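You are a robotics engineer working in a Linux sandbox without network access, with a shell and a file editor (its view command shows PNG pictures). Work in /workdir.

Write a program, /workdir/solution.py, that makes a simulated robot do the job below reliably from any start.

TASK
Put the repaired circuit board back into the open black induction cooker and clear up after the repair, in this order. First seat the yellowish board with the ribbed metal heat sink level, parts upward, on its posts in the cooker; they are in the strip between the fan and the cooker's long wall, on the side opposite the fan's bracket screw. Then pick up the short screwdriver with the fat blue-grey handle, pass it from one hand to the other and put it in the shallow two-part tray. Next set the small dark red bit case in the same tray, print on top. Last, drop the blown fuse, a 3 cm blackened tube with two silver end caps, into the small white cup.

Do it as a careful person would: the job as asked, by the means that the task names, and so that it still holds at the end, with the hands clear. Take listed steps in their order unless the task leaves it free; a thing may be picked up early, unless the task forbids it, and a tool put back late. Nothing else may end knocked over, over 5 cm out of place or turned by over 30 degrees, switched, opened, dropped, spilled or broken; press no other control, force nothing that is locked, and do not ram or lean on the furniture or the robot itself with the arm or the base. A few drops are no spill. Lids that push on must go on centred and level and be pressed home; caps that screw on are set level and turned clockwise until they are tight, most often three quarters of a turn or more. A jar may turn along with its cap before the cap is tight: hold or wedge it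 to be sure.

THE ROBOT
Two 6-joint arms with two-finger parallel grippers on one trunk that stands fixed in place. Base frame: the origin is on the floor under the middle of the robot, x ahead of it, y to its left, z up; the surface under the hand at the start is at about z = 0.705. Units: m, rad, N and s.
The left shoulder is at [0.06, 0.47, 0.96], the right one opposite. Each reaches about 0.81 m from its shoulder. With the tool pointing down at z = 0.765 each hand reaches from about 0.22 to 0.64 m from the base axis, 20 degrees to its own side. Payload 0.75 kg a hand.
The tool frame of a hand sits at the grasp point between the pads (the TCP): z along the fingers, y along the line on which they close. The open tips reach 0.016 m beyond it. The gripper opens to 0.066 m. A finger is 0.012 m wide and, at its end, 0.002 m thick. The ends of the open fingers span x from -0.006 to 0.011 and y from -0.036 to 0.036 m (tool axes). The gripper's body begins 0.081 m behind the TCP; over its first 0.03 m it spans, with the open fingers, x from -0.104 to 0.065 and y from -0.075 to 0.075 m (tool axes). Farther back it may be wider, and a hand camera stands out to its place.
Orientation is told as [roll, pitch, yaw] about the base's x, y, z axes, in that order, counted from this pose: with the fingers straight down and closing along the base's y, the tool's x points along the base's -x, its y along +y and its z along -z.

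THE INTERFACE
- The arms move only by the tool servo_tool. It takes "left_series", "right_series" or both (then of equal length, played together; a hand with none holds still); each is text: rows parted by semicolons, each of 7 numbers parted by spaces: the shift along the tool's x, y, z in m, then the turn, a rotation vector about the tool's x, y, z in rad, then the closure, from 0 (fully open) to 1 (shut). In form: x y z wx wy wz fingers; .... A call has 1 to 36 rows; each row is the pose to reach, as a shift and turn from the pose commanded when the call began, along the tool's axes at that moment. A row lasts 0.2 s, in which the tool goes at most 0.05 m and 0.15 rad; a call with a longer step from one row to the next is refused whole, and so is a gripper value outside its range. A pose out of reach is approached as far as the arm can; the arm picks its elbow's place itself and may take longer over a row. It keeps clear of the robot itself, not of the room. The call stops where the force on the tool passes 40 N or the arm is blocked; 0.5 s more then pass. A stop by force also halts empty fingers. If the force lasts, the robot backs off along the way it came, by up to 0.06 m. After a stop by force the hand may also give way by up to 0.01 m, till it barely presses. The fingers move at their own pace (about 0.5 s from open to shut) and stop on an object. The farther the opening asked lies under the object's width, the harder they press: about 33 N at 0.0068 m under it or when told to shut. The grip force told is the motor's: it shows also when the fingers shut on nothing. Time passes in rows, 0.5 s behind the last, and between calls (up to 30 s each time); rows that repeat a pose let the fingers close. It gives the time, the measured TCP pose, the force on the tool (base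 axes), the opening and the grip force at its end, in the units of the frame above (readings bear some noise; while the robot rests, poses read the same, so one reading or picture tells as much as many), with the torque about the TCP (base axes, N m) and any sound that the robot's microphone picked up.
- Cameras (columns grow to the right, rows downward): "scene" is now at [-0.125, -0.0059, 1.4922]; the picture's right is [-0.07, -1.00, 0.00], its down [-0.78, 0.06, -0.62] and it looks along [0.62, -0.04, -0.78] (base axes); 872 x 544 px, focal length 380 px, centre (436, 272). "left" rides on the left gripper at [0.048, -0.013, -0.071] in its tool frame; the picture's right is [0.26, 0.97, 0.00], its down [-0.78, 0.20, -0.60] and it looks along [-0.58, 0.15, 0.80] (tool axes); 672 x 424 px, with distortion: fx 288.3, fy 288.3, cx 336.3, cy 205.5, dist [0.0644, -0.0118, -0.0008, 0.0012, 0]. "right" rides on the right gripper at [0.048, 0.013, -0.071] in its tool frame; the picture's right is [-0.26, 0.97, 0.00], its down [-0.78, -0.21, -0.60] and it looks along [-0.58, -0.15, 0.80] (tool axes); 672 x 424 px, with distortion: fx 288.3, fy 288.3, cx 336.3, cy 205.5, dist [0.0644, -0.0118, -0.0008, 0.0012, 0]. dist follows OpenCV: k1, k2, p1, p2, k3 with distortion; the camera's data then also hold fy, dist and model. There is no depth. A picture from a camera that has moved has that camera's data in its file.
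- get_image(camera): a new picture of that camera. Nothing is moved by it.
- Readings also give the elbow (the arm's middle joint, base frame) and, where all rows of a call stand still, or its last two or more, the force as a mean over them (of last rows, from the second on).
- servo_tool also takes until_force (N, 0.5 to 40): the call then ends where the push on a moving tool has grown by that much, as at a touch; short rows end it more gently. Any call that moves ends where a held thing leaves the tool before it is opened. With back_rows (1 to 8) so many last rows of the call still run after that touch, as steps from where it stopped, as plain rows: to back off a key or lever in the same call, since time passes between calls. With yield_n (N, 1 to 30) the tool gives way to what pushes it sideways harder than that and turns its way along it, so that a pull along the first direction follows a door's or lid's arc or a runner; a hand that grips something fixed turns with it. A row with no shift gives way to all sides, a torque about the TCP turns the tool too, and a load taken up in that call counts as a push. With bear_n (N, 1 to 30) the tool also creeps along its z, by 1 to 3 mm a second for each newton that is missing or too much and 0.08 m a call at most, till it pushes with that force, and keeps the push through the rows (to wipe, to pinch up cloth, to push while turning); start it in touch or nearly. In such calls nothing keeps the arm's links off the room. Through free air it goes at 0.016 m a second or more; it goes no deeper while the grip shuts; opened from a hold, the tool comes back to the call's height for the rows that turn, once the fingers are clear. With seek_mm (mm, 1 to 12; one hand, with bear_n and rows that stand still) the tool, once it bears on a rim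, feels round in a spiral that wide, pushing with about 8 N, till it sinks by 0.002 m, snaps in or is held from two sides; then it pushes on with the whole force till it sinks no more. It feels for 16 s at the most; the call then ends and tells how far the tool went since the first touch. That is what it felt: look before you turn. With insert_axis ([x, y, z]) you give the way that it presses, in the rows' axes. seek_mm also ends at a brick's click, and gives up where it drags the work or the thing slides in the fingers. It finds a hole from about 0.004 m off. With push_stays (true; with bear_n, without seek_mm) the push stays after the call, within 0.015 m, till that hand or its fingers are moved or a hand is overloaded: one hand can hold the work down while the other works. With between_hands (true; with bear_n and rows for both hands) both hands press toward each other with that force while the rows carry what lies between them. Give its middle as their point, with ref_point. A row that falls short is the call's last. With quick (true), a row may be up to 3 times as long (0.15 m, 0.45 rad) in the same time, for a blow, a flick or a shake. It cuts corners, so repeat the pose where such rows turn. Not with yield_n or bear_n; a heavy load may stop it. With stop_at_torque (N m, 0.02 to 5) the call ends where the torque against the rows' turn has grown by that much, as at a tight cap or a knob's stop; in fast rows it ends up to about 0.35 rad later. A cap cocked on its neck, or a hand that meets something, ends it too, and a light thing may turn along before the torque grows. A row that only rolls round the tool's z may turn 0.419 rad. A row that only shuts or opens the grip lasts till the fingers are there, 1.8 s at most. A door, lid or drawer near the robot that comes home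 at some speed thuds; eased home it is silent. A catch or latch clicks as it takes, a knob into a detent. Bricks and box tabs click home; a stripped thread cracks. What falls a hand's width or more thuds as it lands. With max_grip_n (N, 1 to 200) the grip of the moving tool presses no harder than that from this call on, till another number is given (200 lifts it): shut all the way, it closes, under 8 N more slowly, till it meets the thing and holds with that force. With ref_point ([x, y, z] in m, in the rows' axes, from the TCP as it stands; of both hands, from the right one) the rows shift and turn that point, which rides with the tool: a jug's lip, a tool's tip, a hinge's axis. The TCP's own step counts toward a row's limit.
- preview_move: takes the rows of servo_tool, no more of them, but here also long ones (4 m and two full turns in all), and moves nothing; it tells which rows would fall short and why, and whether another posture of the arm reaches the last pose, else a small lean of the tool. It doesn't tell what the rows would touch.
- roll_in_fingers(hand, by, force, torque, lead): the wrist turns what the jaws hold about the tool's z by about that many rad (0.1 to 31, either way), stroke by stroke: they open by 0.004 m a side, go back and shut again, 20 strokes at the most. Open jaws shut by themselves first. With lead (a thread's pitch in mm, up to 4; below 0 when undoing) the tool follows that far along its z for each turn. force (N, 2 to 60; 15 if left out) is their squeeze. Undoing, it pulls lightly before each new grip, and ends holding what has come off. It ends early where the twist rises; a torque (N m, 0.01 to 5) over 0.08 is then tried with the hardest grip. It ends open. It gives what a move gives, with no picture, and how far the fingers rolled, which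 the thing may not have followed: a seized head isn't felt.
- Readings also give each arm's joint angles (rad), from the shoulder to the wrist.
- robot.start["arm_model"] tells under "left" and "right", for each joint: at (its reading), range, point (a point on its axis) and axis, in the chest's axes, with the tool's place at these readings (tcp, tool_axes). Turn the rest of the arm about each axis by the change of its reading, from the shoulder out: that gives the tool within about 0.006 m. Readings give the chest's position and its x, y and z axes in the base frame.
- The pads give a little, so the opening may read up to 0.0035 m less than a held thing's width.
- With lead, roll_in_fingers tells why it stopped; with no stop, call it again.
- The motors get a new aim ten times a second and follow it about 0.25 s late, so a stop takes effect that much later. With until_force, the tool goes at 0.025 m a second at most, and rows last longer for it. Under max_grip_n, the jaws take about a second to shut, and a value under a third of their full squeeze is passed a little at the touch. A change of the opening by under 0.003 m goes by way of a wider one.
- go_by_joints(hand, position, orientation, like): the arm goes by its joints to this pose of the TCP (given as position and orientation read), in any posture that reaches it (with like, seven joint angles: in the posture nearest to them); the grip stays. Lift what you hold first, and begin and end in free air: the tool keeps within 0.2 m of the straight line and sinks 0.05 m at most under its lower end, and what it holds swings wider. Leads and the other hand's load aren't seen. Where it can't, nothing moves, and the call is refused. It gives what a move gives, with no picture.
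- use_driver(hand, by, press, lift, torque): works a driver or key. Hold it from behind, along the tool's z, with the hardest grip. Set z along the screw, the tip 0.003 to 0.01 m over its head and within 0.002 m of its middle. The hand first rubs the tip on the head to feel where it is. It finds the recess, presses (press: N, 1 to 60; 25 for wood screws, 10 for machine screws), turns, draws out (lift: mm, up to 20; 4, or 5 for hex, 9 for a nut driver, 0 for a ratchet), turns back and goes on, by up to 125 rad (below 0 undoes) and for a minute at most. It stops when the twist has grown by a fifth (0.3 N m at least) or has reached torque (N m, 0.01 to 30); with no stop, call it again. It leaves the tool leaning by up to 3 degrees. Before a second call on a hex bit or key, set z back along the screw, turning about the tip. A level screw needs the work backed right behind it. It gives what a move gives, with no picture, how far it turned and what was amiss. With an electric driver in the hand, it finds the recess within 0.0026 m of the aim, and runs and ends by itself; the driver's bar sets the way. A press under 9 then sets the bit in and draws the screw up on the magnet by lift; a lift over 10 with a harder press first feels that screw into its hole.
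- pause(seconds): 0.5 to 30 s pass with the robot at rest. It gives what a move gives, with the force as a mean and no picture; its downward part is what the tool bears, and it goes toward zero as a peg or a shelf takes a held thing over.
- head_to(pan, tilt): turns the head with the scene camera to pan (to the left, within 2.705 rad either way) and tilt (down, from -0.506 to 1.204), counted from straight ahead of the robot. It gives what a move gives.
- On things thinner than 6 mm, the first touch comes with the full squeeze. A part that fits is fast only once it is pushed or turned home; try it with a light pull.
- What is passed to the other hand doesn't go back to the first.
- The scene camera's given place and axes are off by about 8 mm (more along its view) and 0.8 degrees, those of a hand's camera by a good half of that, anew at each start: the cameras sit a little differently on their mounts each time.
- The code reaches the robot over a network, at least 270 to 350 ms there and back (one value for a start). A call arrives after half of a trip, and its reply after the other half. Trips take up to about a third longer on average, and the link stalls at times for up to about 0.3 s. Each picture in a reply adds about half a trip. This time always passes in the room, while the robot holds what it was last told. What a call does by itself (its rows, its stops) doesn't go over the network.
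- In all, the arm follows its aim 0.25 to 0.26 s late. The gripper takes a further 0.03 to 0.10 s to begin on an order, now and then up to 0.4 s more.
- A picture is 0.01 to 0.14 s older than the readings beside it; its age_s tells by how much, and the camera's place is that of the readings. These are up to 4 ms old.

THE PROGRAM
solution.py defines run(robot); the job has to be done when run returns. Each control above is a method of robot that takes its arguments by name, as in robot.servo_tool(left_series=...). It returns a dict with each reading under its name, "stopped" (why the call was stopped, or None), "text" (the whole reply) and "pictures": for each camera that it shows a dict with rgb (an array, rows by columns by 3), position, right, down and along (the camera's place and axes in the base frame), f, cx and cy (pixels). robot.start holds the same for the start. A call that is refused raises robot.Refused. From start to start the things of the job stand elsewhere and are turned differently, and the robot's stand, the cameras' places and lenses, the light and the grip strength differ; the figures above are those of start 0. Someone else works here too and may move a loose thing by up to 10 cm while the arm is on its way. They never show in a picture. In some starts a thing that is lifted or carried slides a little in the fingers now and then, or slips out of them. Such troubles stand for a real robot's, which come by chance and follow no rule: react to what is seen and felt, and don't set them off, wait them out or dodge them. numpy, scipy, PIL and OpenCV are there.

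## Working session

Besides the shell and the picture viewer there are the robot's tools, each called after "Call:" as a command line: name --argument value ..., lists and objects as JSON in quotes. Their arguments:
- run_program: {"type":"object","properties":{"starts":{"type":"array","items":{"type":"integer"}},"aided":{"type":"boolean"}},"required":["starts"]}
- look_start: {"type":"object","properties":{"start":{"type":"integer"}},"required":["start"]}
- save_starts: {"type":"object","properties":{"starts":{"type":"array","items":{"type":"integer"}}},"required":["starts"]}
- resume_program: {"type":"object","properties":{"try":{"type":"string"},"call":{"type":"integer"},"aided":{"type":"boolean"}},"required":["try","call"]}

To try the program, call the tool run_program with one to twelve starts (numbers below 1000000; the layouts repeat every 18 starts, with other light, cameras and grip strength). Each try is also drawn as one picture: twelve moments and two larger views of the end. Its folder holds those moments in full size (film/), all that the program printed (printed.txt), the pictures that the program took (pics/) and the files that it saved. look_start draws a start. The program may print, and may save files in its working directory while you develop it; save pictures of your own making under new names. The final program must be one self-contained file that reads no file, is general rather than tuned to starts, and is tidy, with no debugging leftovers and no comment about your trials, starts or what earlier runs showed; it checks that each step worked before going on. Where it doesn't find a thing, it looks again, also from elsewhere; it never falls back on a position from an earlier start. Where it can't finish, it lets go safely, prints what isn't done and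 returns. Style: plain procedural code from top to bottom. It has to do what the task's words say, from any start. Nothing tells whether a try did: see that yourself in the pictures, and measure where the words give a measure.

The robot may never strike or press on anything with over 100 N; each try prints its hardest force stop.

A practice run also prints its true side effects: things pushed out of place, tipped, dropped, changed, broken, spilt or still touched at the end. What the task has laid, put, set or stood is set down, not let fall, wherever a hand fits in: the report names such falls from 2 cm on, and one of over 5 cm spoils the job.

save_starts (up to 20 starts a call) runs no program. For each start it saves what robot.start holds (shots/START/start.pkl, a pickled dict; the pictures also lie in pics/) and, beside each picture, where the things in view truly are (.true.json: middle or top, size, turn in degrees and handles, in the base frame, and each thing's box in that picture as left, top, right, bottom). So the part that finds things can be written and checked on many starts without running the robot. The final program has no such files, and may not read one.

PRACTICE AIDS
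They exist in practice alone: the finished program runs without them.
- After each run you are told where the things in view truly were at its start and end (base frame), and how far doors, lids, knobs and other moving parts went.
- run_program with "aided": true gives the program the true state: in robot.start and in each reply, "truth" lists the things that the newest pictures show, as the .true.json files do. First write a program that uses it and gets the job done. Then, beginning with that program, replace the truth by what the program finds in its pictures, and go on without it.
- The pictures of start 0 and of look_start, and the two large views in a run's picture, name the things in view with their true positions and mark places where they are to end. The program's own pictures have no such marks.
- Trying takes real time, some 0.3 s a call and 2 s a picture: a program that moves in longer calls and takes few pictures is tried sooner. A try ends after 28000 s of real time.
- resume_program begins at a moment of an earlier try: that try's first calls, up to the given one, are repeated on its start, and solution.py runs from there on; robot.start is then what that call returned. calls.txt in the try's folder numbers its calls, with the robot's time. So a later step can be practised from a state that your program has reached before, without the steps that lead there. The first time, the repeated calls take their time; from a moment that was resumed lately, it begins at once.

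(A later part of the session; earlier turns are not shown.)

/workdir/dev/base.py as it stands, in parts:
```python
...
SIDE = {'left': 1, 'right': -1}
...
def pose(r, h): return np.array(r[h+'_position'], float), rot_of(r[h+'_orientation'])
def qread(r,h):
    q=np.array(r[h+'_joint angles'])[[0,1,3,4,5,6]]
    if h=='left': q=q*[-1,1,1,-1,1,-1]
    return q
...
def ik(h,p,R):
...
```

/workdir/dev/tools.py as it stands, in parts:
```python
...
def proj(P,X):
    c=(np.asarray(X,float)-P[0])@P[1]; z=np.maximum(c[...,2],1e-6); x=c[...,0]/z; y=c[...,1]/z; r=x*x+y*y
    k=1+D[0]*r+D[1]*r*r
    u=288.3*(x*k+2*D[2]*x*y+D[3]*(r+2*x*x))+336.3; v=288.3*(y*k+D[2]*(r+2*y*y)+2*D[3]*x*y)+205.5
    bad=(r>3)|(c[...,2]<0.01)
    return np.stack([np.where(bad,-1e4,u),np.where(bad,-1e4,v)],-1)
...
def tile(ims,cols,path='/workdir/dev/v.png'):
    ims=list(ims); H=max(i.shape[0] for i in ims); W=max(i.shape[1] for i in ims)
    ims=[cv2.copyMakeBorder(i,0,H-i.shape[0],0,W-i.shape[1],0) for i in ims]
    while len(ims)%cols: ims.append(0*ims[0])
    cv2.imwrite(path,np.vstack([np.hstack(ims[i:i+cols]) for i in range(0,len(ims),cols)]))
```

```bash
cd /workdir; cat > dev/a5.py <<'E'
exec(open('/workdir/dev/tools.py').read())
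log,_=pickle.load(open('runs/006_start0/log.pkl','rb'))
for h,rg in (('left',range(3,122)),('right',range(3,122)),('left',range(124,243))):
    L=[log[k] for k in rg]
    C=np.array([ik(h,*c[h]) for c,r in L]); Q=np.array([ik(h,*pose(r,h)) for c,r in L]); T=np.array([r['time'] for c,r in L])
    print(h,np.round(Q.mean(0),2))
    for j in range(6):
        d=np.diff(Q[:,j])*1e3; e=(Q-C)[1:,j]*1e3; pre=(Q[:-1,j]-C[1:,j])*1e3
        up=d>6; dn=d<-6
        a,b=e[up].mean(),e[dn].mean()
        r=e-np.clip(pre,a,b); ins=(pre>a+2)&(pre<b-2); mid=abs(pre-(a+b)/2)<(b-a)/4
        print(j,'up %.1f sd %.1f  dn %.1f sd %.1f  resid %.1f max %.1f inside %.1f mid %.1f'%(a,e[up].std(),b,e[dn].std(),r.std(),abs(r).max(),r[ins].std(),r[mid].std()))
    P=np.array([pose(r,h)[0] for c,r in L]); rest=np.all(abs(np.diff(C,axis=0))<1e-9,1)
    print('rest moves mm',np.round(np.linalg.norm(np.diff(P,axis=0),axis=1)[rest]*1e3,1))
print(log[50][1]['text'])
E
python dev/a5.py
```

```text
left [-0.66  0.34  1.81 -0.01  0.99  0.35]
0 up -2.5 sd 1.7  dn 3.2 sd 1.6  resid 1.4 max 4.0 inside 1.1 mid 1.0
1 up -13.3 sd 1.7  dn 22.4 sd 2.7  resid 1.4 max 4.7 inside 0.8 mid 0.8
2 up -8.4 sd 3.0  dn 9.4 sd 4.1  resid 2.7 max 10.2 inside 1.6 mid 1.3
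3 up -6.6 sd 2.2  dn -0.5 sd 2.9  resid 2.3 max 6.1 inside 1.7 mid 1.6
4 up -5.1 sd 3.9  dn 5.9 sd 4.4  resid 3.2 max 10.2 inside 1.6 mid 1.6
5 up 1.2 sd 3.5  dn 6.4 sd 4.3  resid 3.3 max 8.8 inside 3.1 mid 2.5
rest moves mm [0.2 0.4 0.3 0.1 1.7 0.4 1.  0.1 0.8 0.4 0.5 0.3 0.3 0.3 0.5 1.  0.9 0.5 0.2 0.6 1.2 0.1 0.4 1.2 0.5 1.1 0.4 0.9 0.9]
right [ 0.88  0.65  1.31 -0.1   1.1   0.93]
0 up -1.5 sd 1.5  dn 3.3 sd 1.6  resid 1.2 max 3.9 inside 0.6 mid 0.4
1 up -7.4 sd 3.1  dn 34.6 sd 1.6  resid 1.6 max 6.2 inside 1.0 mid 0.9
2 up -12.2 sd 5.1  dn 4.1 sd 5.6  resid 3.7 max 12.2 inside 1.8 mid 1.9
3 up -6.8 sd 2.7  dn -0.2 sd 2.9  resid 2.3 max 6.5 inside 2.2 mid 2.0
4 up -0.6 sd 3.8  dn 9.2 sd 4.1  resid 3.2 max 9.3 inside 2.3 mid 2.3
5 up -1.1 sd 3.6  dn 5.4 sd 3.2  resid 2.9 max 7.8 inside 1.4 mid 1.6
rest moves mm [1.4 0.2 0.3 1.6 2.1 1.2 1.  0.4 0.4 1.2 0.3 0.8 0.4 0.2 0.5 0.1 0.7 0.5 0.2 1.  0.7 0.1 0.4 0.5 0.6 0.5 1.1 1.5 0.1]
left [-0.46  0.62  1.37  0.08  0.89 -0.2 ]
0 up 25.3 sd 20.1  dn 34.3 sd 20.2  resid 17.9 max 31.7 inside 13.1 mid 13.1
1 up 17.7 sd 19.3  dn 51.5 sd 20.6  resid 12.0 max 30.1 inside 4.1 mid 2.5
2 up -17.5 sd 11.0  dn -5.8 sd 12.2  resid 8.2 max 23.4 inside 3.3 mid 3.4
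3 up 5.0 sd 14.2  dn 10.3 sd 14.4  resid 12.7 max 24.1 inside nan mid nan
4 up 10.8 sd 9.4  dn 15.6 sd 10.5  resid 10.0 max 34.1 inside 5.7 mid 5.8
5 up 19.8 sd 12.6  dn 26.1 sd 12.2  resid 10.4 max 25.7 inside 7.1 mid 7.0
rest moves mm [0.5 0.5 0.2 0.5 0.2 0.1 0.2 0.4 0.1 0.3 0.1 0.1 0.1 0.1 1.6 0.7 1.3 0.1 0.6 0.4 0.7 1.9 0.7 0.1 0.5 0.3 1.2 1.  0.4]
time: 73.3
left_position: [0.3858, 0.2269, 0.8703]
left_orientation: [-0.005, -0.009, -1.0]
left_ft_force: [3.1, -1.5, -6.5]
left_wrist_torque: [-0.19, -0.43, -0.01]
left_opening: 0.0661
left_grasp_force: 0.1
left_joint angles: [0.637, 0.314, 0.0, 1.805, 0.009, 1.016, -0.368]
left_elbow: [0.1798, 0.3811, 1.2287]
right_position: [0.4072, -0.0824, 0.8477]
right_orientation: [0.01, -0.124, -0.012]
right_ft_force: [-4.2, -5.6, -4.7]
right_wrist_torque: [-0.38, 0.19, -0.02]
right_opening: 0.0659
right_grasp_force: 0.1
right_joint angles: [0.874, 0.642, 0.0, 1.335, -0.101, 1.079, 0.929]
right_elbow: [0.2072, -0.2975, 1.1633]
left joints allow a turn about the tool's z of: [2.618, -3.316]
right joints allow a turn about the tool's z of: [2.094, -3.84]
chest position: [0.0, -0.0, 0.96]
chest axes: [[1.0, 0.0, 0.0], [0.0, 1.0, 0.0], [0.0, 0.0, 1.0]]
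head pan, tilt: [-0.072, 0.897]
numpy/_core/_methods.py:222: RuntimeWarning: Degrees of freedom <= 0 for slice
  ret = _var(a, axis=axis, dtype=dtype, out=out, ddof=ddof,
numpy/_core/_methods.py:180: RuntimeWarning: invalid value encountered in divide
  arrmean = um.true_divide(arrmean, div, out=arrmean,
numpy/_core/_methods.py:214: RuntimeWarning: invalid value encountered in scalar divide
  ret = ret.dtype.type(ret / rcount)
```

```bash
cd /workdir; cat > dev/a5.py <<'E'
exec(open('/workdir/dev/tools.py').read())
import json
rows=[]
for f in ('runs/006_start0/log.pkl','runs/003_start2/log.pkl','runs/004_start2/log.pkl'):
    log=pickle.load(open(f,'rb'))
    if isinstance(log,tuple): log=log[0]
    for e in log:
        r=e[-1] if isinstance(e[-1],dict) and 'text' in e[-1] else [x for x in e if isinstance(x,dict) and 'text' in x][0]
        for h in SIDE:
            if h+'_ft_force' in r: rows.append((qread(r,h)[2],np.linalg.norm(r[h+'_ft_force']),bool(r['stopped']) and h in r['stopped']))
rows=np.array(rows)
for a in np.arange(0.1,2.2,0.1):
    m=(rows[:,0]>=a)&(rows[:,0]<a+0.1)
    if m.any(): print('%.1f n=%d mean %.1f max %.1f stops %d'%(a,m.sum(),rows[m,1].mean(),rows[m,1].max(),rows[m,2].sum()), 'd=%.3f'%(0.606*np.cos((a-0.197)/2)))
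for s in range(18):
    T={t['name']:t for t in json.load(open(f'shots/{s}/pics/000_scene.true.json'))['things']}
    print(s,*['%s %s %s'%(k,T[n]['centre'][:2],T[n]['yaw']) if n in T else '-' for k,n in (('ck','induction cooker base'),('tray','sorting tray'),('case','dark red bit case'),('cup','parts washing cup'))])
E
python dev/a5.py
```

```text
0.1 n=6 mean 15.7 max 26.8 stops 0 d=0.605
0.2 n=57 mean 8.6 max 19.8 stops 0 d=0.606
0.3 n=27 mean 13.6 max 25.5 stops 0 d=0.605
0.4 n=16 mean 18.0 max 29.0 stops 0 d=0.603
0.8 n=1 mean 10.9 max 10.9 stops 0 d=0.579
0.9 n=2 mean 27.2 max 27.3 stops 0 d=0.569
1.0 n=9 mean 20.0 max 29.8 stops 0 d=0.558
1.1 n=9 mean 17.9 max 26.2 stops 0 d=0.545
1.2 n=63 mean 13.3 max 26.4 stops 0 d=0.531
1.3 n=174 mean 11.0 max 24.1 stops 0 d=0.516
1.4 n=18 mean 10.4 max 21.4 stops 0 d=0.500
1.5 n=6 mean 15.5 max 21.1 stops 0 d=0.482
1.6 n=70 mean 13.1 max 21.5 stops 0 d=0.463
1.7 n=44 mean 11.5 max 20.2 stops 0 d=0.443
1.8 n=92 mean 10.1 max 17.5 stops 0 d=0.422
1.9 n=2 mean 11.5 max 16.5 stops 0 d=0.399
2.0 n=69 mean 8.4 max 17.0 stops 0 d=0.376
2.1 n=80 mean 8.6 max 16.4 stops 0 d=0.352
0 ck [0.398, 0.084] -88.0 tray [0.45, -0.23] -90.0 case [0.349, -0.221] -18.0 cup [0.59, 0.19] -90.0
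1 ck [0.398, 0.134] -88.0 tray [0.509, -0.167] 93.0 case [0.379, -0.203] -87.0 cup [0.593, 0.222] 4.0
2 - tray [0.519, -0.234] 1.0 case [0.329, -0.165] 8.0 cup [0.64, 0.19] -90.0
3 ck [0.448, 0.084] -88.0 tray [0.502, -0.218] 21.0 case [0.355, -0.186] -129.0 cup [0.64, 0.19] -90.0
4 ck [0.448, 0.084] -88.0 tray [0.606, -0.195] -3.0 case [0.452, -0.253] 25.0 cup [0.64, 0.19] -90.0
5 ck [0.448, 0.134] -88.0 tray [0.548, -0.162] -100.0 case [0.438, -0.129] -41.0 cup [0.64, 0.24] -90.0
6 - tray [0.55, -0.28] -90.0 case [0.432, -0.235] 64.0 cup [0.69, 0.14] -90.0
7 ck [0.448, 0.034] -88.0 tray [0.538, -0.255] -83.0 case [0.331, -0.273] 53.0 cup [0.64, 0.14] -90.0
8 ck [0.498, 0.133] -88.0 tray [0.573, -0.144] 88.0 case [0.428, -0.133] 18.0 cup [0.69, 0.24] -90.0
9 ck [0.448, 0.034] -88.0 tray [0.478, -0.289] -180.0 case [0.355, -0.216] 176.0 cup [0.64, 0.129] -93.0
10 ck [0.398, 0.134] -88.0 tray [0.45, -0.18] -90.0 case [0.356, -0.167] 86.0 cup [0.59, 0.24] -90.0
11 - tray [0.513, -0.287] -6.0 case [0.347, -0.247] 56.0 cup [0.642, 0.121] 172.0
12 ck [0.448, 0.084] -88.0 tray [0.551, -0.209] -2.0 case [0.394, -0.218] -138.0 cup [0.64, 0.19] -90.0
13 ck [0.398, 0.134] -88.0 tray [0.459, -0.177] -1.0 case [0.282, -0.162] 91.0 cup [0.59, 0.24] -90.0
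14 ck [0.398, 0.084] -88.0 tray [0.48, -0.205] 87.0 case [0.318, -0.2] -21.0 cup [0.591, 0.16] 85.0
15 ck [0.398, 0.134] -88.0 tray [0.447, -0.175] -178.0 case [0.291, -0.121] -21.0 cup [0.59, 0.24] -90.0
16 ck [0.448, 0.034] -88.0 tray [0.482, -0.283] 169.0 case [0.344, -0.236] -26.0 cup [0.64, 0.14] -90.0
17 ck [0.448, 0.134] -88.0 tray [0.561, -0.162] -102.0 case [0.458, -0.132] -101.0 cup [0.64, 0.24] -90.0
```

```bash
cd /workdir; cat > dev/a6.py <<'E'
exec(open('/workdir/dev/tools.py').read())
log,pics=pickle.load(open('runs/004_start2/log.pkl','rb'))
def mount(s): return np.array([0.0476,-0.0127*s,-0.071]),Rot.from_matrix([[0.2557*s,-0.7762,-0.5763],[0.9667,0.205*s,0.1528*s],[0,-0.596,0.803]]).as_matrix()
cal={'right':([-1.1,-1.8,1.3],[1,-9.7,8]),'left':([-0.3,-3.2,-5.1],[-4.6,-10.5,1])}
def box(x,y,z): return np.array([[a,b,c] for a in x for b in y for c in z],float)/1000
F=[np.r_[box([-6,6],[0,2.5],[16]),box([-20,20],[0,18],[-40])],np.r_[box([-20,20],[0,18],[-40]),box([-28,28],[-8,22],[-62])]]
ims=[]
for k in (1,3,5,33,35,37):
    h,p,r,_=pics[k]; m=mount(SIDE[h]); C=Rot.from_rotvec(np.array(cal[h][1])/1e3).as_matrix()
    P=(C@(m[0]+np.array(cal[h][0])/1e3),C@m[1]); o=r[h+'_opening']
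    im=np.ascontiguousarray((255*(p['rgb'][:,:,::-1]/255.)**0.5).astype(np.uint8))
    for s in (1,-1):
        for f in F:
            X=(f+[0,o/2,0])*[1,s,1]
            for i in range(8):
                for j in range(i):
                    if bin(i^j).count('1')==1:
                        L=X[i]+np.linspace(0,1,30)[:,None]*(X[j]-X[i]); uv=proj(P,L); uv=uv[uv[:,0]>-5000]
                        if len(uv)>1: cv2.polylines(im,[uv.astype(np.int32)],False,(0,255,0),1)
    ims.append(im)
tile([ims[i] for i in (0,3,1,4,2,5)],2)
E
python dev/a6.py
```

```text
(no output)
```

View /workdir/dev/v.png

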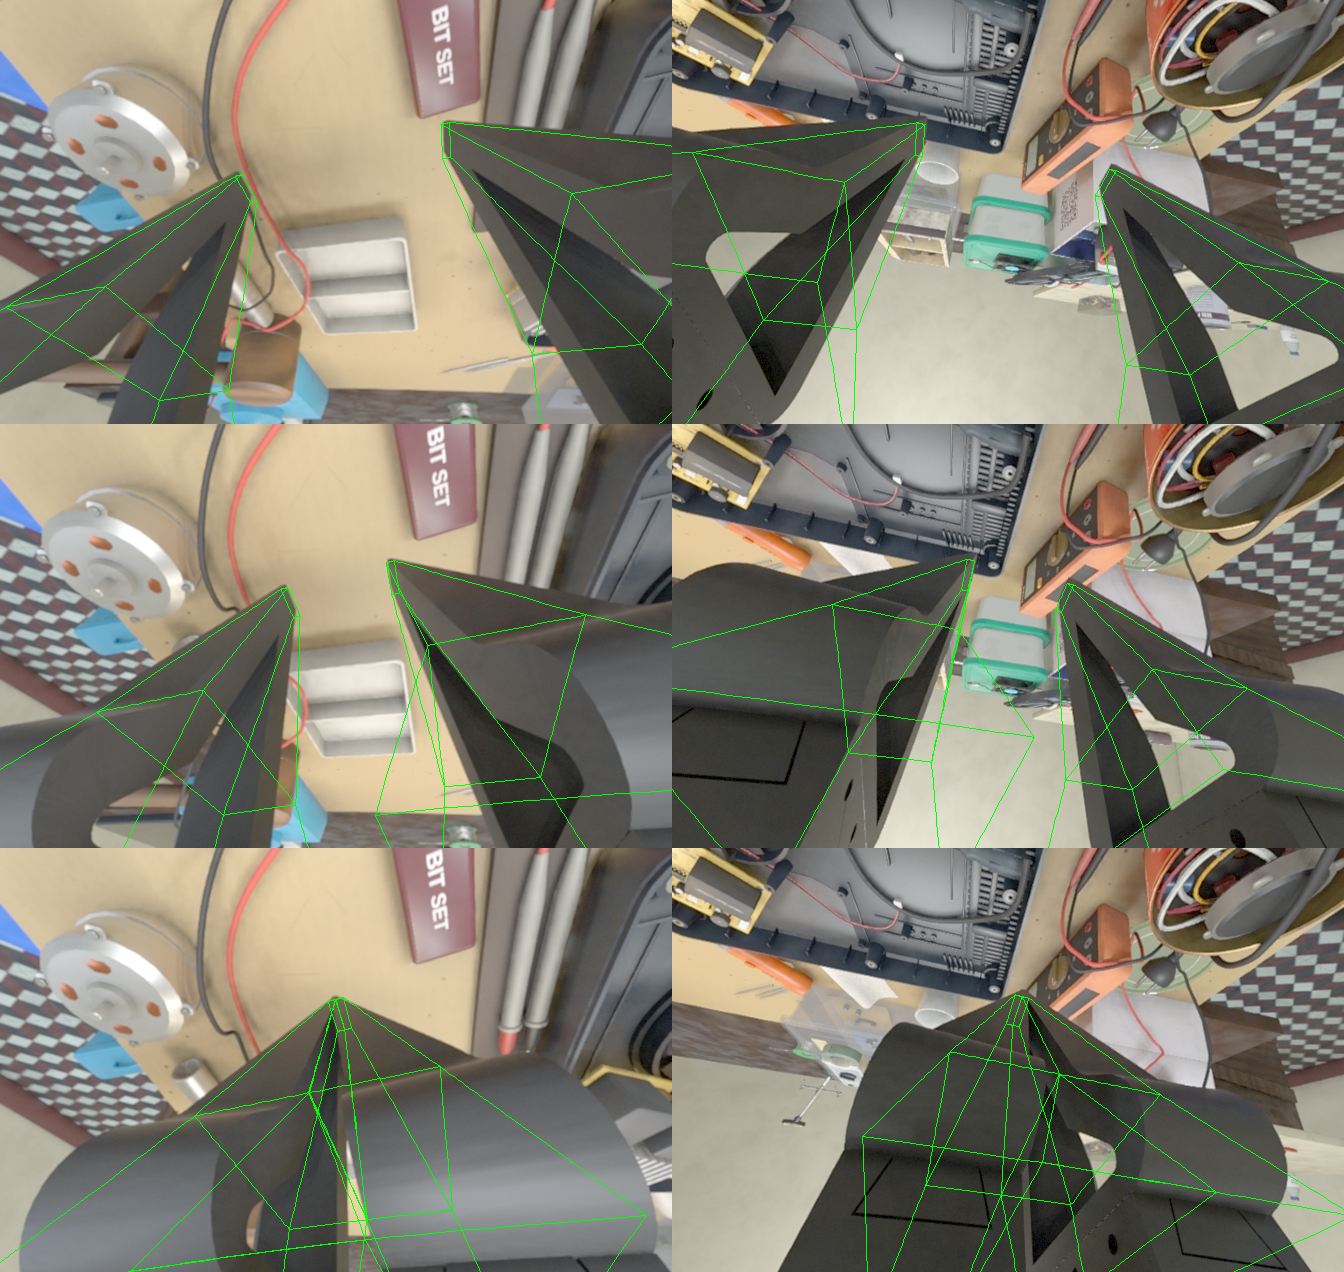

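```bash
mkdir -p /workdir/src; cd /workdir; cat > src/a_base.py <<'E'
"""Seat the circuit board in the cooker, then put away screwdriver, bit case and fuse.

The arms' readings are some degrees off, so each arm first calibrates itself on the
cooker's brass screw bosses. Things are found by matching simple solid models to the
pictures. Poses are 4 x 4 matrices in the base frame; units are m, rad and N.
"""
from itertools import product
from types import SimpleNamespace as Record

import cv2
import numpy as np
from numpy.linalg import inv, norm
from scipy.optimize import least_squares
from scipy.spatial import ConvexHull


class Trouble(Exception):
    """A step cannot be carried on as planned."""


# ---------------------------------------------------------------- geometry

def twist(six):
    """Pose from a shift and a rotation vector."""
    pose = np.eye(4)
    pose[:3, 3] = six[:3]
    pose[:3, :3] = cv2.Rodrigues(np.array(six[3:], float))[0]
    return pose


def shift(x, y, z):
    return twist([x, y, z, 0, 0, 0])


def turn(x=0.0, y=0.0, z=0.0):
    return twist([0, 0, 0, x, y, z])


def step_to(start, end):
    """Shift and rotation vector from one pose to another, in the axes of the first."""
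    change = inv(start) @ end
    return np.r_[change[:3, 3], Rotation.from_matrix(change[:3, :3]).as_rotvec()]


def carry(pose, points):
    return np.asarray(points, float) @ pose[:3, :3].T + pose[:3, 3]


def placed(pose, position):
    """The same axes at another position."""
    return shift(*(position - pose[:3, 3])) @ pose


def raised(pose, height):
    return shift(0, 0, height) @ pose


def heading(direction):
    return np.arctan2(direction[1], direction[0])


def tilt_of(pose):
    return np.arccos(np.clip(pose[2, 2], -1, 1))


def box(xs, ys, zs):
    """Corners of a box or rectangle, given in mm."""
    return np.array(list(product(xs, ys, zs)), float) / 1000


def solid(corners, margin):
    """Bounding planes of a convex body, grown by a margin."""
    planes = np.unique(ConvexHull(corners).equations.round(6), axis=0)
    return planes - [0, 0, 0, margin]


def hidden(points, eye, planes):
    """Which points lie in or behind a convex body, as seen from the eye."""
    at_point = points @ planes[:, :3].T + planes[:, 3]
    rise = planes[:, :3] @ eye + planes[:, 3] - at_point
    crossing = -at_point / np.where(rise == 0, 1e-12, rise)
    enter = np.where(rise < 0, crossing, 0).max(-1)
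    leave = np.where(rise >= 0, crossing, 1).min(-1)
    return np.maximum(enter, 0) < np.minimum(leave, 1)


# ---------------------------------------------------------------- the arms

SIDES = {"left": 1, "right": -1}
DOWN = turn(y=np.pi)
FULL_OPENING = 0.066
TIP = 0.016
UPPER_ARM, FOREARM, HAND = np.array([0.06, 0, 0.3]), 0.3, 0.2
JOINT_LOW = np.array([-3.0, -1.7, 0.62, -2.9, 0.2, -2.9])
JOINT_HIGH = np.array([3.0, 1.18, 2.9, 2.9, 2.1, 2.9])
# Friction lets each joint rest this far to either side of its mean sag.
JOINT_PLAY = np.array([2.5, 17, 7, 2.5, 4, 2]) / 1000
JOINT_SAG = np.array([0, 8, -2, -3, 2, 3]) / 1000
# Likely size of an arm's errors: joint zeros, camera shift and turn, shoulder place.
ARM_ERROR = np.r_[15, 15, 15, 50, 50, 25, [4] * 3, [9] * 3, [8] * 3] / 1000
FINGER = [np.r_[box([-6, 6], [0, 2.5], [16]), box([-21, 21], [0, 19], [-40])],
          box([-26, 26], [1, 26], [-39, -66])]
GRIPPER_BODY = box([-104, 65], [-75, 75], [-66, -150])


def tool_pose(arm, q):
    """Where the tool of a faultless arm is at these joint angles."""
    elbow = shift(*arm.shoulder) @ turn(z=q[0]) @ turn(y=q[1]) @ shift(*UPPER_ARM)
    wrist = elbow @ turn(y=q[2]) @ shift(0, 0, FOREARM) @ turn(z=q[3]) @ turn(y=q[4])
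    return wrist @ twist([0, 0, HAND, 0, 0, q[5]])


def joint_angles(arm, pose):
    """The inverse of tool_pose; the elbow comes out straight where the pose is too far."""
    wrist = pose[:3, 3] - HAND * pose[:3, 2] - arm.shoulder
    span, upper = norm(wrist), norm(UPPER_ARM)
    crank = np.arctan2(UPPER_ARM[0], UPPER_ARM[2])
    at_shoulder = np.arccos(np.clip((span**2 + upper**2 - FOREARM**2) / (2 * span * upper), -1, 1))
    at_elbow = np.arccos(np.clip((span**2 - upper**2 - FOREARM**2) / (2 * upper * FOREARM), -1, 1))
    q = [heading(wrist), np.arccos(wrist[2] / span) - at_shoulder - crank, at_elbow + crank]
    rest = inv(turn(z=q[0]) @ turn(y=q[1] + q[2])) @ pose
    return np.r_[q, heading(rest[:3, 2]), tilt_of(rest), np.arctan2(rest[2, 1], -rest[2, 0])]


def true_pose(arm, q, error=None):
    """Where the tool really is when the joints read q."""
    error = arm.error if error is None else error
    return shift(*error[12:]) @ tool_pose(arm, q + error[:6])


def joints_for(arm, pose):
    """What the joints read when the tool really is at this pose."""
    return joint_angles(arm, shift(*-arm.error[12:]) @ pose) - arm.error[:6]


def where(arm):
    return true_pose(arm, arm.q)


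def read_pose(reading, hand):
    roll, pitch, yaw = reading[hand + "_orientation"]
    return shift(*reading[hand + "_position"]) @ turn(z=yaw) @ turn(y=pitch) @ turn(x=roll) @ DOWN


def camera_pose(picture):
    pose = shift(*picture["position"])
    pose[:3, :3] = np.transpose([picture["right"], picture["down"], picture["along"]])
    return pose


def take_reading(job, reading):
    for hand, arm in job.arms.items():
        arm.q = joint_angles(arm, read_pose(reading, hand))
        arm.opening = reading[hand + "_opening"]
        if reading["stopped"]:
            arm.command = read_pose(reading, hand)


def set_up(robot):
    job = Record(robot=robot, arms={}, cooker=None, lamp=None, sightings=[])
    for hand, side in SIDES.items():
        pose = read_pose(robot.start, hand)
        job.arms[hand] = Record(
            name=hand, side=side, shoulder=np.array([0.06, 0.47 * side, 0.96]),
            mount=inv(pose) @ camera_pose(robot.start["pictures"][hand]),
            error=np.zeros(len(ARM_ERROR)), command=pose, sag=JOINT_SAG.copy(), closure=0.0)
    take_reading(job, robot.start)
    return job


def other(job, arm):
    return job.arms["right" if arm.name == "left" else "left"]


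# ---------------------------------------------------------------- moving

def send(job, arm, poses, **options):
    """Command the poses one after another. Returns why the arm stopped, or None."""
    rows = []
    for start, end in zip([arm.command] + poses, poses):
        step = step_to(start, end)
        parts = int(max(norm(step[:3]) / 0.045, norm(step[3:]) / 0.14)) + 1
        rows += [start @ twist(step * (k + 1) / parts) for k in range(parts)]
    for first in range(0, len(rows), 36):
        batch = rows[first:first + 36]
        text = ";".join(" ".join(f"{v:.5f}" for v in [*step_to(arm.command, row), arm.closure])
                        for row in batch)
        reading = job.robot.servo_tool(**{arm.name + "_series": text}, **options)
        arm.command = batch[-1]
        take_reading(job, reading)
        if reading["stopped"]:
            return reading["stopped"]
    return None


def follow(job, arm, path, **options):
    """Lead the joints along a path, each command running ahead by the joint's friction."""
    start, poses = arm.q, []
    last, command = start, joint_angles(arm, arm.command)
    for q in path:
        way = np.sign(q - last) * (abs(q - last) > 0.0012)
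        command = np.where(way == 0, command, q - arm.sag + way * JOINT_PLAY)
        last = np.where(way == 0, last, q)
        poses.append(tool_pose(arm, command))
    stopped = send(job, arm, poses, **options)
    if not stopped:
        lag = arm.q - command
        slid = (arm.q - start) * way > 0.004
        sag = np.where(slid, lag + way * JOINT_PLAY, np.clip(arm.sag, lag - JOINT_PLAY, lag + JOINT_PLAY))
        arm.sag = np.clip(arm.sag + 0.6 * (sag - arm.sag), JOINT_SAG - 0.025, JOINT_SAG + 0.025)
    return stopped


def path_to(arm, goal, pace, straight):
    """Joint angles for each row of a move; pace is the tool's way in one row."""
    start, end = where(arm), joints_for(arm, goal)
    step = step_to(start, goal)
    rows = int(max(norm(step[:3]) / pace, abs(end - arm.q).max() / (5 * pace))) + 1
    if straight:
        return [joints_for(arm, start @ twist(step * (k + 1) / rows)) for k in range(rows)]
    return [arm.q + (end - arm.q) * (k + 1) / rows for k in range(rows)]


def move(job, arm, goal, within=0.006, pace=0.022, straight=True):
    """Bring the tool to the goal, and correct until it is close enough."""
    stops = 0
    for _ in range(6):
        stopped = follow(job, arm, path_to(arm, goal, pace, straight))
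        stops += bool(stopped)
        if stops > 2:
            raise Trouble(f"the {arm.name} arm is blocked")
        miss = step_to(where(arm), goal)
        if norm(miss[:3]) < within and norm(miss[3:]) < 0.008 + 4 * within:
            return


def set_fingers(job, arm, opening):
    arm.closure = float(np.clip(1 - opening / FULL_OPENING, 0, 1))
    send(job, arm, [arm.command] * 3)


def park(job, arm):
    move(job, arm, shift(0.25, 0.34 * arm.side, 0.96) @ DOWN, within=0.03, straight=False)


# ---------------------------------------------------------------- pictures

def hand_solids(arm, pose, with_body):
    parts = [(part + [0, arm.opening / 2, 0]) * [1, side, 1] for part in FINGER for side in (1, -1)]
    return [solid(carry(pose, part), 0.002) for part in parts + [GRIPPER_BODY] * with_body]


def take_view(job, arm=None):
    """A picture from a hand's camera, or from the scene camera."""
    name = arm.name if arm else "scene"
    picture = job.robot.get_image(camera=name)["pictures"][name]
    view = Record(arm=arm, image=np.float32(picture["rgb"]), pose=camera_pose(picture),
                  focal=np.array([picture["f"], picture.get("fy", picture["f"])]),
                  centre=np.array([picture["cx"], picture["cy"]]),
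                  distortion=picture.get("dist", np.zeros(5)))
    if arm:
        arm.q = view.q = joint_angles(arm, view.pose @ inv(arm.mount))
    aim_view(job, view)
    return view


def eye_pose(arm, q, error=None):
    error = arm.error if error is None else error
    return true_pose(arm, q, error) @ twist(error[6:12]) @ arm.mount


def aim_view(job, view):
    """Give a fresh view its calibrated pose and the hands that stand in its way."""
    if view.arm:
        view.pose = eye_pose(view.arm, view.q)
    view.blockers = [part for arm in job.arms.values()
                     for part in hand_solids(arm, where(arm), arm is not view.arm)]


def to_pixels(view, local):
    """Pixels of points given in the camera's axes."""
    k1, k2, p1, p2 = view.distortion[:4]
    flat = np.clip(local[..., :2] / np.maximum(local[..., 2:], 1e-4), -1.7, 1.7)
    x, y = flat[..., 0], flat[..., 1]
    r = x * x + y * y
    radial = 1 + k1 * r + k2 * r * r
    bent = np.stack([x * radial + 2 * p1 * x * y + p2 * (r + 2 * x * x),
                     y * radial + 2 * p2 * x * y + p1 * (r + 2 * y * y)], -1)
    return bent * view.focal + view.centre


def project(view, points):
    return to_pixels(view, carry(inv(view.pose), points))


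def visible(view, points, more_solids=()):
    pixels = project(view, points)
    seen = ((pixels > 3) & (pixels < np.array(view.image.shape[1::-1]) - 4)).all(-1)
    for planes in [*view.blockers, *more_solids]:
        seen[seen] = ~hidden(points[seen], view.pose[:3, 3], planes)
    return seen


def sample(image, pixels):
    return cv2.remap(image, np.float32(pixels), None, cv2.INTER_LINEAR, borderMode=cv2.BORDER_REPLICATE)


def plane_grid(pose, half, cell):
    """A square of points in the x-y plane of a pose; columns run along x, rows along y."""
    ticks = np.arange(-round(half / cell), round(half / cell) + 1) * cell
    x, y = np.meshgrid(ticks, ticks)
    return carry(pose, np.dstack([x, y, 0 * x]))
E
sed -i 's/^from scipy.spatial import ConvexHull/from scipy.spatial import ConvexHull\nfrom scipy.spatial.transform import Rotation/' src/a_base.py
cat > dev/hook.py <<'E'


# ======================= dev hooks
import pickle as _pk, time as _time
DEV = Record(views=[], moves=[], truth={}, job=None, notes=[], calls=0)
def _truth(r):
    for t in (r.get('truth') or []): DEV.truth[t['name']] = t
_take_view, _follow, _set_up = take_view, follow, set_up
def set_up(robot):
    DEV.job = _set_up(robot); _truth(robot.start)
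    get = robot.get_image
    def get_image(**k):
        r = get(**k); _truth(r); DEV.now = {t['name']: t for t in (r.get('truth') or [])}; return r
    try: robot.get_image = get_image
    except Exception as e: print('no hook', e)
    return DEV.job
def take_view(job, arm=None):
    v = _take_view(job, arm); v.n = len(DEV.views); v.truth = dict(getattr(DEV, 'now', {}))
    v.state = {h: (a.q.copy(), a.opening) for h, a in job.arms.items()}
    v.jpg = cv2.imencode('.jpg', np.uint8(v.image)[:, :, ::-1], [cv2.IMWRITE_JPEG_QUALITY, 98, cv2.IMWRITE_JPEG_SAMPLING_FACTOR, cv2.IMWRITE_JPEG_SAMPLING_FACTOR_444])[1]
    DEV.views.append(v); return v
def follow(job, arm, path, **o):
    q = arm.q.copy(); s = _follow(job, arm, path, **o)
    DEV.moves.append((arm.name, len(path), q, path[-1], arm.q.copy(), joint_angles(arm, arm.command), arm.sag.copy(), s, len(DEV.views)))
    if s: print('stop:', s[:110])
    return s
def keep():
    vs = [{k: (x.name if k == 'arm' and x else x) for k, x in vars(v).items() if k not in ('image',)} for v in DEV.views]
    j = DEV.job
    _pk.dump(dict(views=vs, moves=DEV.moves, truth=DEV.truth, arms=j.arms, cooker=j.cooker, lamp=j.lamp, notes=DEV.notes), open('log.pkl', 'wb'))
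E
cat > dev/plan1.py <<'E'
exec(open('/workdir/src/a_base.py').read())
import pickle
np.set_printoptions(precision=2,suppress=True,linewidth=200)
class Rb: start=pickle.load(open('/workdir/shots/0/start.pkl','rb'))
job=set_up(Rb)
for s in range(18):
    Rb.start=pickle.load(open(f'/workdir/shots/{s}/start.pkl','rb')); j=set_up(Rb)
    if s<4: print(s,[np.round(step_to(job.arms[h].mount,j.arms[h].mount)*1e3,1) for h in SIDES],{k:v for k,v in Rb.start['pictures']['left'].items() if k not in('rgb','position','right','down','along')})
    print(Rb.start['left_position'],Rb.start['right_position'],Rb.start['head pan, tilt'],end='; ')
print(Rb.start['pictures']['scene'].keys(),Rb.start.keys())
E
python dev/plan1.py
```

```text
0 [array([ 0., -0.,  0., -0., -0., -0.]), array([ 0., -0.,  0., -0.,  0.,  0.])] {'f': 288.3, 'cx': 336.3, 'cy': 205.5, 'fy': 288.3, 'dist': array([ 0.06, -0.01, -0.  ,  0.  ,  0.  ]), 'model': 'radial', 'age_s': 0.02}
[0.3315, 0.1253, 1.0227] [0.3793, -0.1762, 0.9911] [-0.072, 0.897]; 1 [array([-0.3,  0.4, -0.1,  2.5, -1.3, -1.4]), array([ 0.4, -0. , -0.3,  0.7, -3.1, -1.7])] {'f': 288.3, 'cx': 336.3, 'cy': 205.5, 'fy': 288.3, 'dist': array([ 0.06, -0.01, -0.  ,  0.  ,  0.  ]), 'model': 'radial', 'age_s': 0.081}
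[0.3226, 0.1452, 1.0599] [0.3433, -0.0859, 0.9942] [0.127, 0.956]; 2 [array([ 0. ,  0.4,  0.2,  4.2,  0.5, -0.4]), array([-1. ,  0.3,  0.1,  4. , -0.6, -1. ])] {'f': 288.3, 'cx': 336.3, 'cy': 205.5, 'fy': 288.3, 'dist': array([ 0.06, -0.01, -0.  ,  0.  ,  0.  ]), 'model': 'radial', 'age_s': 0.052}
[0.3163, 0.1597, 1.0714] [0.4098, -0.2068, 0.9872] [-0.108, 0.742]; 3 [array([ 0.5,  0.1,  0.1,  2.4, -1.7, -1.6]), array([-1.1, -0.1, -0.6,  1.9, -3.4, -1.6])] {'f': 288.3, 'cx': 336.3, 'cy': 205.5, 'fy': 288.3, 'dist': array([ 0.06, -0.01, -0.  ,  0.  ,  0.  ]), 'model': 'radial', 'age_s': 0.035}
[0.3736, 0.1872, 0.9716] [0.3649, -0.2038, 0.9942] [-0.23, 0.737]; [0.3378, 0.106, 1.0109] [0.3335, -0.1194, 1.0442] [0.072, 1.018]; [0.3217, 0.1488, 1.0271] [0.3306, -0.1269, 1.0345] [-0.077, 0.792]; [0.3355, 0.1134, 1.0155] [0.3581, -0.2155, 0.9818] [0.002, 0.916]; [0.3354, 0.1152, 1.0528] [0.343, -0.2397, 1.0604] [0.243, 0.888]; [0.3661, 0.2026, 1.0053] [0.3438, -0.0805, 0.9658] [-0.244, 1.031]; [0.3469, 0.0704, 1.0152] [0.3522, -0.2256, 1.0506] [-0.307, 0.897]; [0.322, 0.147, 1.0217] [0.3353, -0.1127, 1.0115] [0.241, 0.925]; [0.3368, 0.1088, 1.0344] [0.4216, -0.2864, 1.0196] [-0.323, 0.808]; [0.3403, 0.0981, 1.0408] [0.3291, -0.1306, 1.0454] [-0.031, 0.867]; [0.3674, 0.2005, 1.0279] [0.3361, -0.1107, 1.0287] [0.195, 0.836]; [0.3311, 0.1265, 1.0225] [0.3997, -0.2145, 1.0026] [-0.159, 0.742]; [0.3856, 0.2305, 1.0182] [0.3302, -0.1276, 1.018] [0.258, 0.988]; [0.3491, 0.0599, 1.0124] [0.4153, -0.2118, 0.966] [-0.129, 0.74]; [0.3797, 0.1744, 0.9765] [0.2816, -0.0679, 1.0242] [0.295, 0.981]; dict_keys(['position', 'right', 'down', 'along', 'f', 'cx', 'cy', 'age_s', 'rgb']) dict_keys(['stopped', 'text', 'time', 'left_position', 'left_orientation', 'left_ft_force', 'left_wrist_torque', 'left_opening',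 'left_grasp_force', 'left_joint angles', 'left_elbow', 'right_position', 'right_orientation', 'right_ft_force', 'right_wrist_torque', 'right_opening', 'right_grasp_force', 'right_joint angles', 'right_elbow', 'chest position', 'chest axes', 'head pan, tilt', 'pictures', 'arm_model'])
```

```bash
cd /workdir; cat > dev/plan1.py <<'E'
exec(open('/workdir/src/a_base.py').read())
import pickle
np.set_printoptions(precision=1,suppress=True,linewidth=200)
def mount(s):
    M=shift(0.0476,-0.0127*s,-0.071); M[:3,:3]=Rotation.from_matrix([[0.2557*s,-0.7762,-0.5763],[0.9667,0.205*s,0.1528*s],[0,-0.596,0.803]]).as_matrix(); return M
log,pics=pickle.load(open('runs/004_start2/log.pkl','rb'))
for h in SIDES:
    D=np.array([step_to(read_pose(r,c),camera_pose(p)@inv(mount(SIDES[c])))*1e3 for c,p,r,_ in pics if c==h]); print(h,D.mean(0),D.std(0)); print(D[:7])
    D=[]
    for s in range(18):
        r=pickle.load(open(f'/workdir/shots/{s}/start.pkl','rb')); D.append(step_to(read_pose(r,h),camera_pose(r['pictures'][h])@inv(mount(SIDES[h])))*1e3)
    print('starts',np.mean(D,0),np.std(D,0))
print(pics[1][1]['position'],pics[1][1]['right'])
E
python dev/plan1.py
```

```text
left [ 0.4 -0.2 -0.3 -0.1 -0.3 -0.3] [0.3 0.2 0.3 1.3 1.  1. ]
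[[ 0.1 -0.3  0.3 -0.7 -0.3 -0.2]
 [-0.  -0.4 -0.6 -0.8  2.9 -0.5]
 [ 0.4 -0.  -0.4  0.2  0.7 -0.9]
 [ 0.5 -0.9  0.3  3.6 -0.3 -1.4]
 [ 0.5 -0.1 -0.2 -1.8 -0.6 -1.3]
 [ 0.  -0.4 -0.5  1.7 -0.8 -0.9]
 [ 0.6 -0.3 -0.1 -0.1  0.4 -1.7]]
starts [ 0.4 -0.1 -0.3  0.4 -1.3 -0.5] [0.2 0.2 0.1 1.1 1.  1. ]
right [-0.2 -0.3 -0.  -0.7 -0.9  0.2] [0.4 0.6 0.3 0.6 0.9 1. ]
[[-0.5 -0.   0.  -1.3 -1.7  0.5]
 [-0.6  0.3  0.1  0.3 -0.   0.3]
 [-0.6  0.3  0.1 -0.2 -0.6  0.2]
 [-0.6 -0.2  0.1 -0.3 -1.1  0.1]
 [-0.6 -0.2  0.1 -0.2 -1.  -0.1]
 [-0.6 -0.2  0.1 -0.  -0.9 -0.4]
 [-0.5 -0.3 -0.2 -0.7  0.2 -0.2]]
starts [ 0.1  0.1 -0.2  0.6 -1.   0.3] [0.6 0.6 0.2 1.3 1.4 1. ]
[ 0.3 -0.2  0.9] [0.3 1.  0. ]
```

```bash
cd /workdir; sed -i 's/        arm.q = view.q = joint_angles/        view.q = joint_angles/' src/a_base.py; cat > dev/plan1.py <<'E'
exec(open('/workdir/src/a_base.py').read())
import pickle
np.set_printoptions(precision=2,suppress=True,linewidth=200)
class Rb: start=pickle.load(open('/workdir/shots/0/start.pkl','rb'))
job=set_up(Rb)
L=np.array([[120.8,168.8,0],[121.8,21.3,0],[121.4,-170.1,0],[-121.4,-166.7,0],[-123.7,10.6,0],[-120.8,168,0],[-7.1,164.7,0],[-24.2,-66.7,-1.9]])/1000
LAY=[(0,0),(0,.05),(.05,0),(.1,-.05),(.1,.05)]
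SW=np.array([-0.40,0,0.92]); SW/=norm(SW)
def lookpose(arm,target,yaw,lx,ly,dist):
    R=turn(x=ly,y=-lx)@turn(z=yaw)@DOWN
    p=placed(R,target-carry(R,[0.048,0,-0.071]+dist*SW))
    w=p[:3,3]-0.2*p[:3,2]-arm.shoulder; ex=norm(w)-0.56
    if ex>0: p=shift(*(-ex*1.03*np.r_[w[:2],0]/norm(w[:2])))@p
    return p
def ok(arm,p,d):
    q=joints_for(arm,p)
    if (q<JOINT_LOW+0.15).any() or (q>JOINT_HIGH-[0,0,0,1.5,0,0.6]).any() or q[3]<-1.4 or q[5]<-2.3 or p[2,3]<0.845: return False
    X=carry(p,[[-0.085,0,-0.105],[0,0.06,-0.1],[0,-0.06,-0.1],[0,0,-0.2],[0,0,-0.15]])
    return (np.hypot(np.maximum(norm(X[:,:2]-[0.605+d[0],-0.235+d[1]],axis=1)-0.09,0),np.maximum(0.975-X[:,2],0))>0.09).all()
def J(f,n=15): 
    f0=f(np.zeros(n)); return np.array([(f(1e-3*ARM_ERROR*np.eye(n)[i])-f0).ravel()*1e3 for i in range(n)]).T
rng=np.random.default_rng(1)
for h in SIDES:
    arm=job.arms[h]; s=arm.side; C=[]
    own=lambda p:hand_solids(arm,p,False)
    W=[]
    for d in LAY:
        o=np.r_[d,0]; ws=[(shift(*(o+[0.468,-0.013,0.745]))@turn(y=-0.45)@DOWN,1),(shift(*(o+[0.42,-0.04,0.77]))@turn(z=-0.45)@turn(y=-0.4)@DOWN,1),(shift(0.35,0,0.85)@turn(x=-s*1.1)@DOWN,0.5)]
        ws+=[(shift(*(o+[0.375,0.17,0.72]))@turn(z=-1.57)@DOWN,1),(shift(*(o+[0.57,0.19,0.76]))@turn(y=-0.55)@DOWN,0.3)] if s>0 else [(shift(*(o+[0.46,-0.21,0.72]))@turn(y=-0.3)@DOWN,0.7),(shift(*(o+[0.35,-0.2,0.72]))@turn(z=1)@DOWN,0.7)]
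        W.append([(J(lambda e:true_pose(arm,joints_for(arm,p),e)[:3,3]),w) for p,w in ws])
    while len(C)<500:
        c=(np.round(rng.uniform(-0.1,0.1),1),np.round(rng.uniform(-0.15,0.15),1),np.round(rng.uniform(-2.2,2.2),1),np.round(rng.uniform(-0.2,0.7),1),np.round(rng.uniform(-0.7,0.7),1),rng.choice([0.22,0.28]))
        Hs=[];ns=[]
        for d in LAY:
            ck=shift(0.4026+d[0],0.084+d[1],0.739)@turn(z=0.035); p=lookpose(arm,carry(ck,[c[0],c[1],0]),*c[2:])
            if not ok(arm,p,d): break
            q=joints_for(arm,p); X=carry(ck,L)
            v=Record(pose=eye_pose(arm,q),image=np.zeros((424,672,3)),focal=288.3,centre=np.array([336.3,205.5]),distortion=[0.064,-0.012,0,0],blockers=own(p))
            bd=solid(carry(shift(0.446+d[0],-0.029+d[1],0.745)@turn(z=-2.02),box([-85,85],[-41,41],[0,28])),0.003)
            m=np.ones(8,bool)
            for dx in ([0.012,0,0],[-0.012,0,0],[0,0.012,0],[0,-0.012,0]): m&=visible(v,X+dx,[bd])
            e=v.pose[:3,3]-X; m&=(e[:,2]/norm(e,axis=1)>0.5)
            if m.sum()<3: break
            Jm=J(lambda e:to_pixels(v,carry(inv(eye_pose(arm,q,e)),X[m])))/0.3
            Jn=np.array([(to_pixels(v,carry(inv(v.pose@twist(np.eye(6)[i]*[2e-4,2e-4,2e-4,8e-4,8e-4,8e-4])),X[m]))-project(v,X[m])).ravel() for i in range(6)]).T/0.3
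            Hs.append(Jm.T@inv(np.eye(len(Jm))+Jn@Jn.T)@Jm); ns.append(int(m.sum()))
        else: C.append((c,np.array(Hs),ns))
    def cost(ids):
        H=np.eye(15)+sum(C[i][1] for i in ids); P=inv(H)
        return np.sqrt(np.mean([w*w*np.trace(Jw@P[k]@Jw.T) for k in range(len(LAY)) for Jw,w in W[k]]))*1e3
    first=max(range(len(C)),key=lambda i:min(C[i][2])+np.mean(C[i][2])); ids=[first]
    for n in range(5):
        ids.append(min(range(len(C)),key=lambda i:cost(ids+[i])+9*(i in ids)))
    for k in range(1,6): ids[k]=min(range(len(C)),key=lambda i:cost(ids[:k]+[i]+ids[k+1:])+9*(i in ids[:k]+ids[k+1:]))
    print(h,cost(ids),[round(cost(ids[:k]),2) for k in range(1,7)])
    for i in ids: print(np.array(C[i][0]),C[i][2])
E
time python dev/plan1.py
```

```text
left 0.38766041417906866 [np.float64(7.72), np.float64(3.82), np.float64(1.32), np.float64(0.75), np.float64(0.5), np.float64(0.39)]
[ 0.    0.1  -1.9   0.7   0.1   0.28] [7, 7, 7, 7, 7]
[-0.1   0.1   0.4  -0.    0.5   0.22] [3, 3, 3, 3, 3]
[ 0.   -0.1  -0.8   0.4  -0.2   0.28] [3, 3, 3, 3, 3]
[ 0.    0.1  -1.8   0.2   0.6   0.22] [4, 4, 4, 3, 4]
[ 0.    0.1  -1.7  -0.1  -0.6   0.28] [3, 3, 3, 3, 3]
[ 0.   -0.1   1.4   0.2  -0.6   0.22] [3, 3, 3, 3, 3]
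right 0.4747203406493104 [np.float64(5.93), np.float64(3.3), np.float64(1.51), np.float64(1.13), np.float64(0.66), np.float64(0.47)]
[-0.1  -0.1   1.3  -0.1  -0.1   0.28] [7, 7, 7, 7, 6]
[-0.   -0.1   2.    0.5  -0.4   0.22] [3, 3, 3, 4, 3]
[0.1  0.1  2.2  0.6  0.3  0.28] [3, 5, 3, 3, 4]
[-0.1  -0.1   2.    0.4   0.3   0.28] [3, 3, 3, 3, 3]
[ 0.    0.   -0.4  -0.1   0.7   0.28] [5, 5, 5, 5, 5]
[-0.   -0.1  -0.7   0.4   0.1   0.22] [3, 3, 3, 3, 3]
real	2m24.519s
user	2m23.995s
sys	0m0.481s
```

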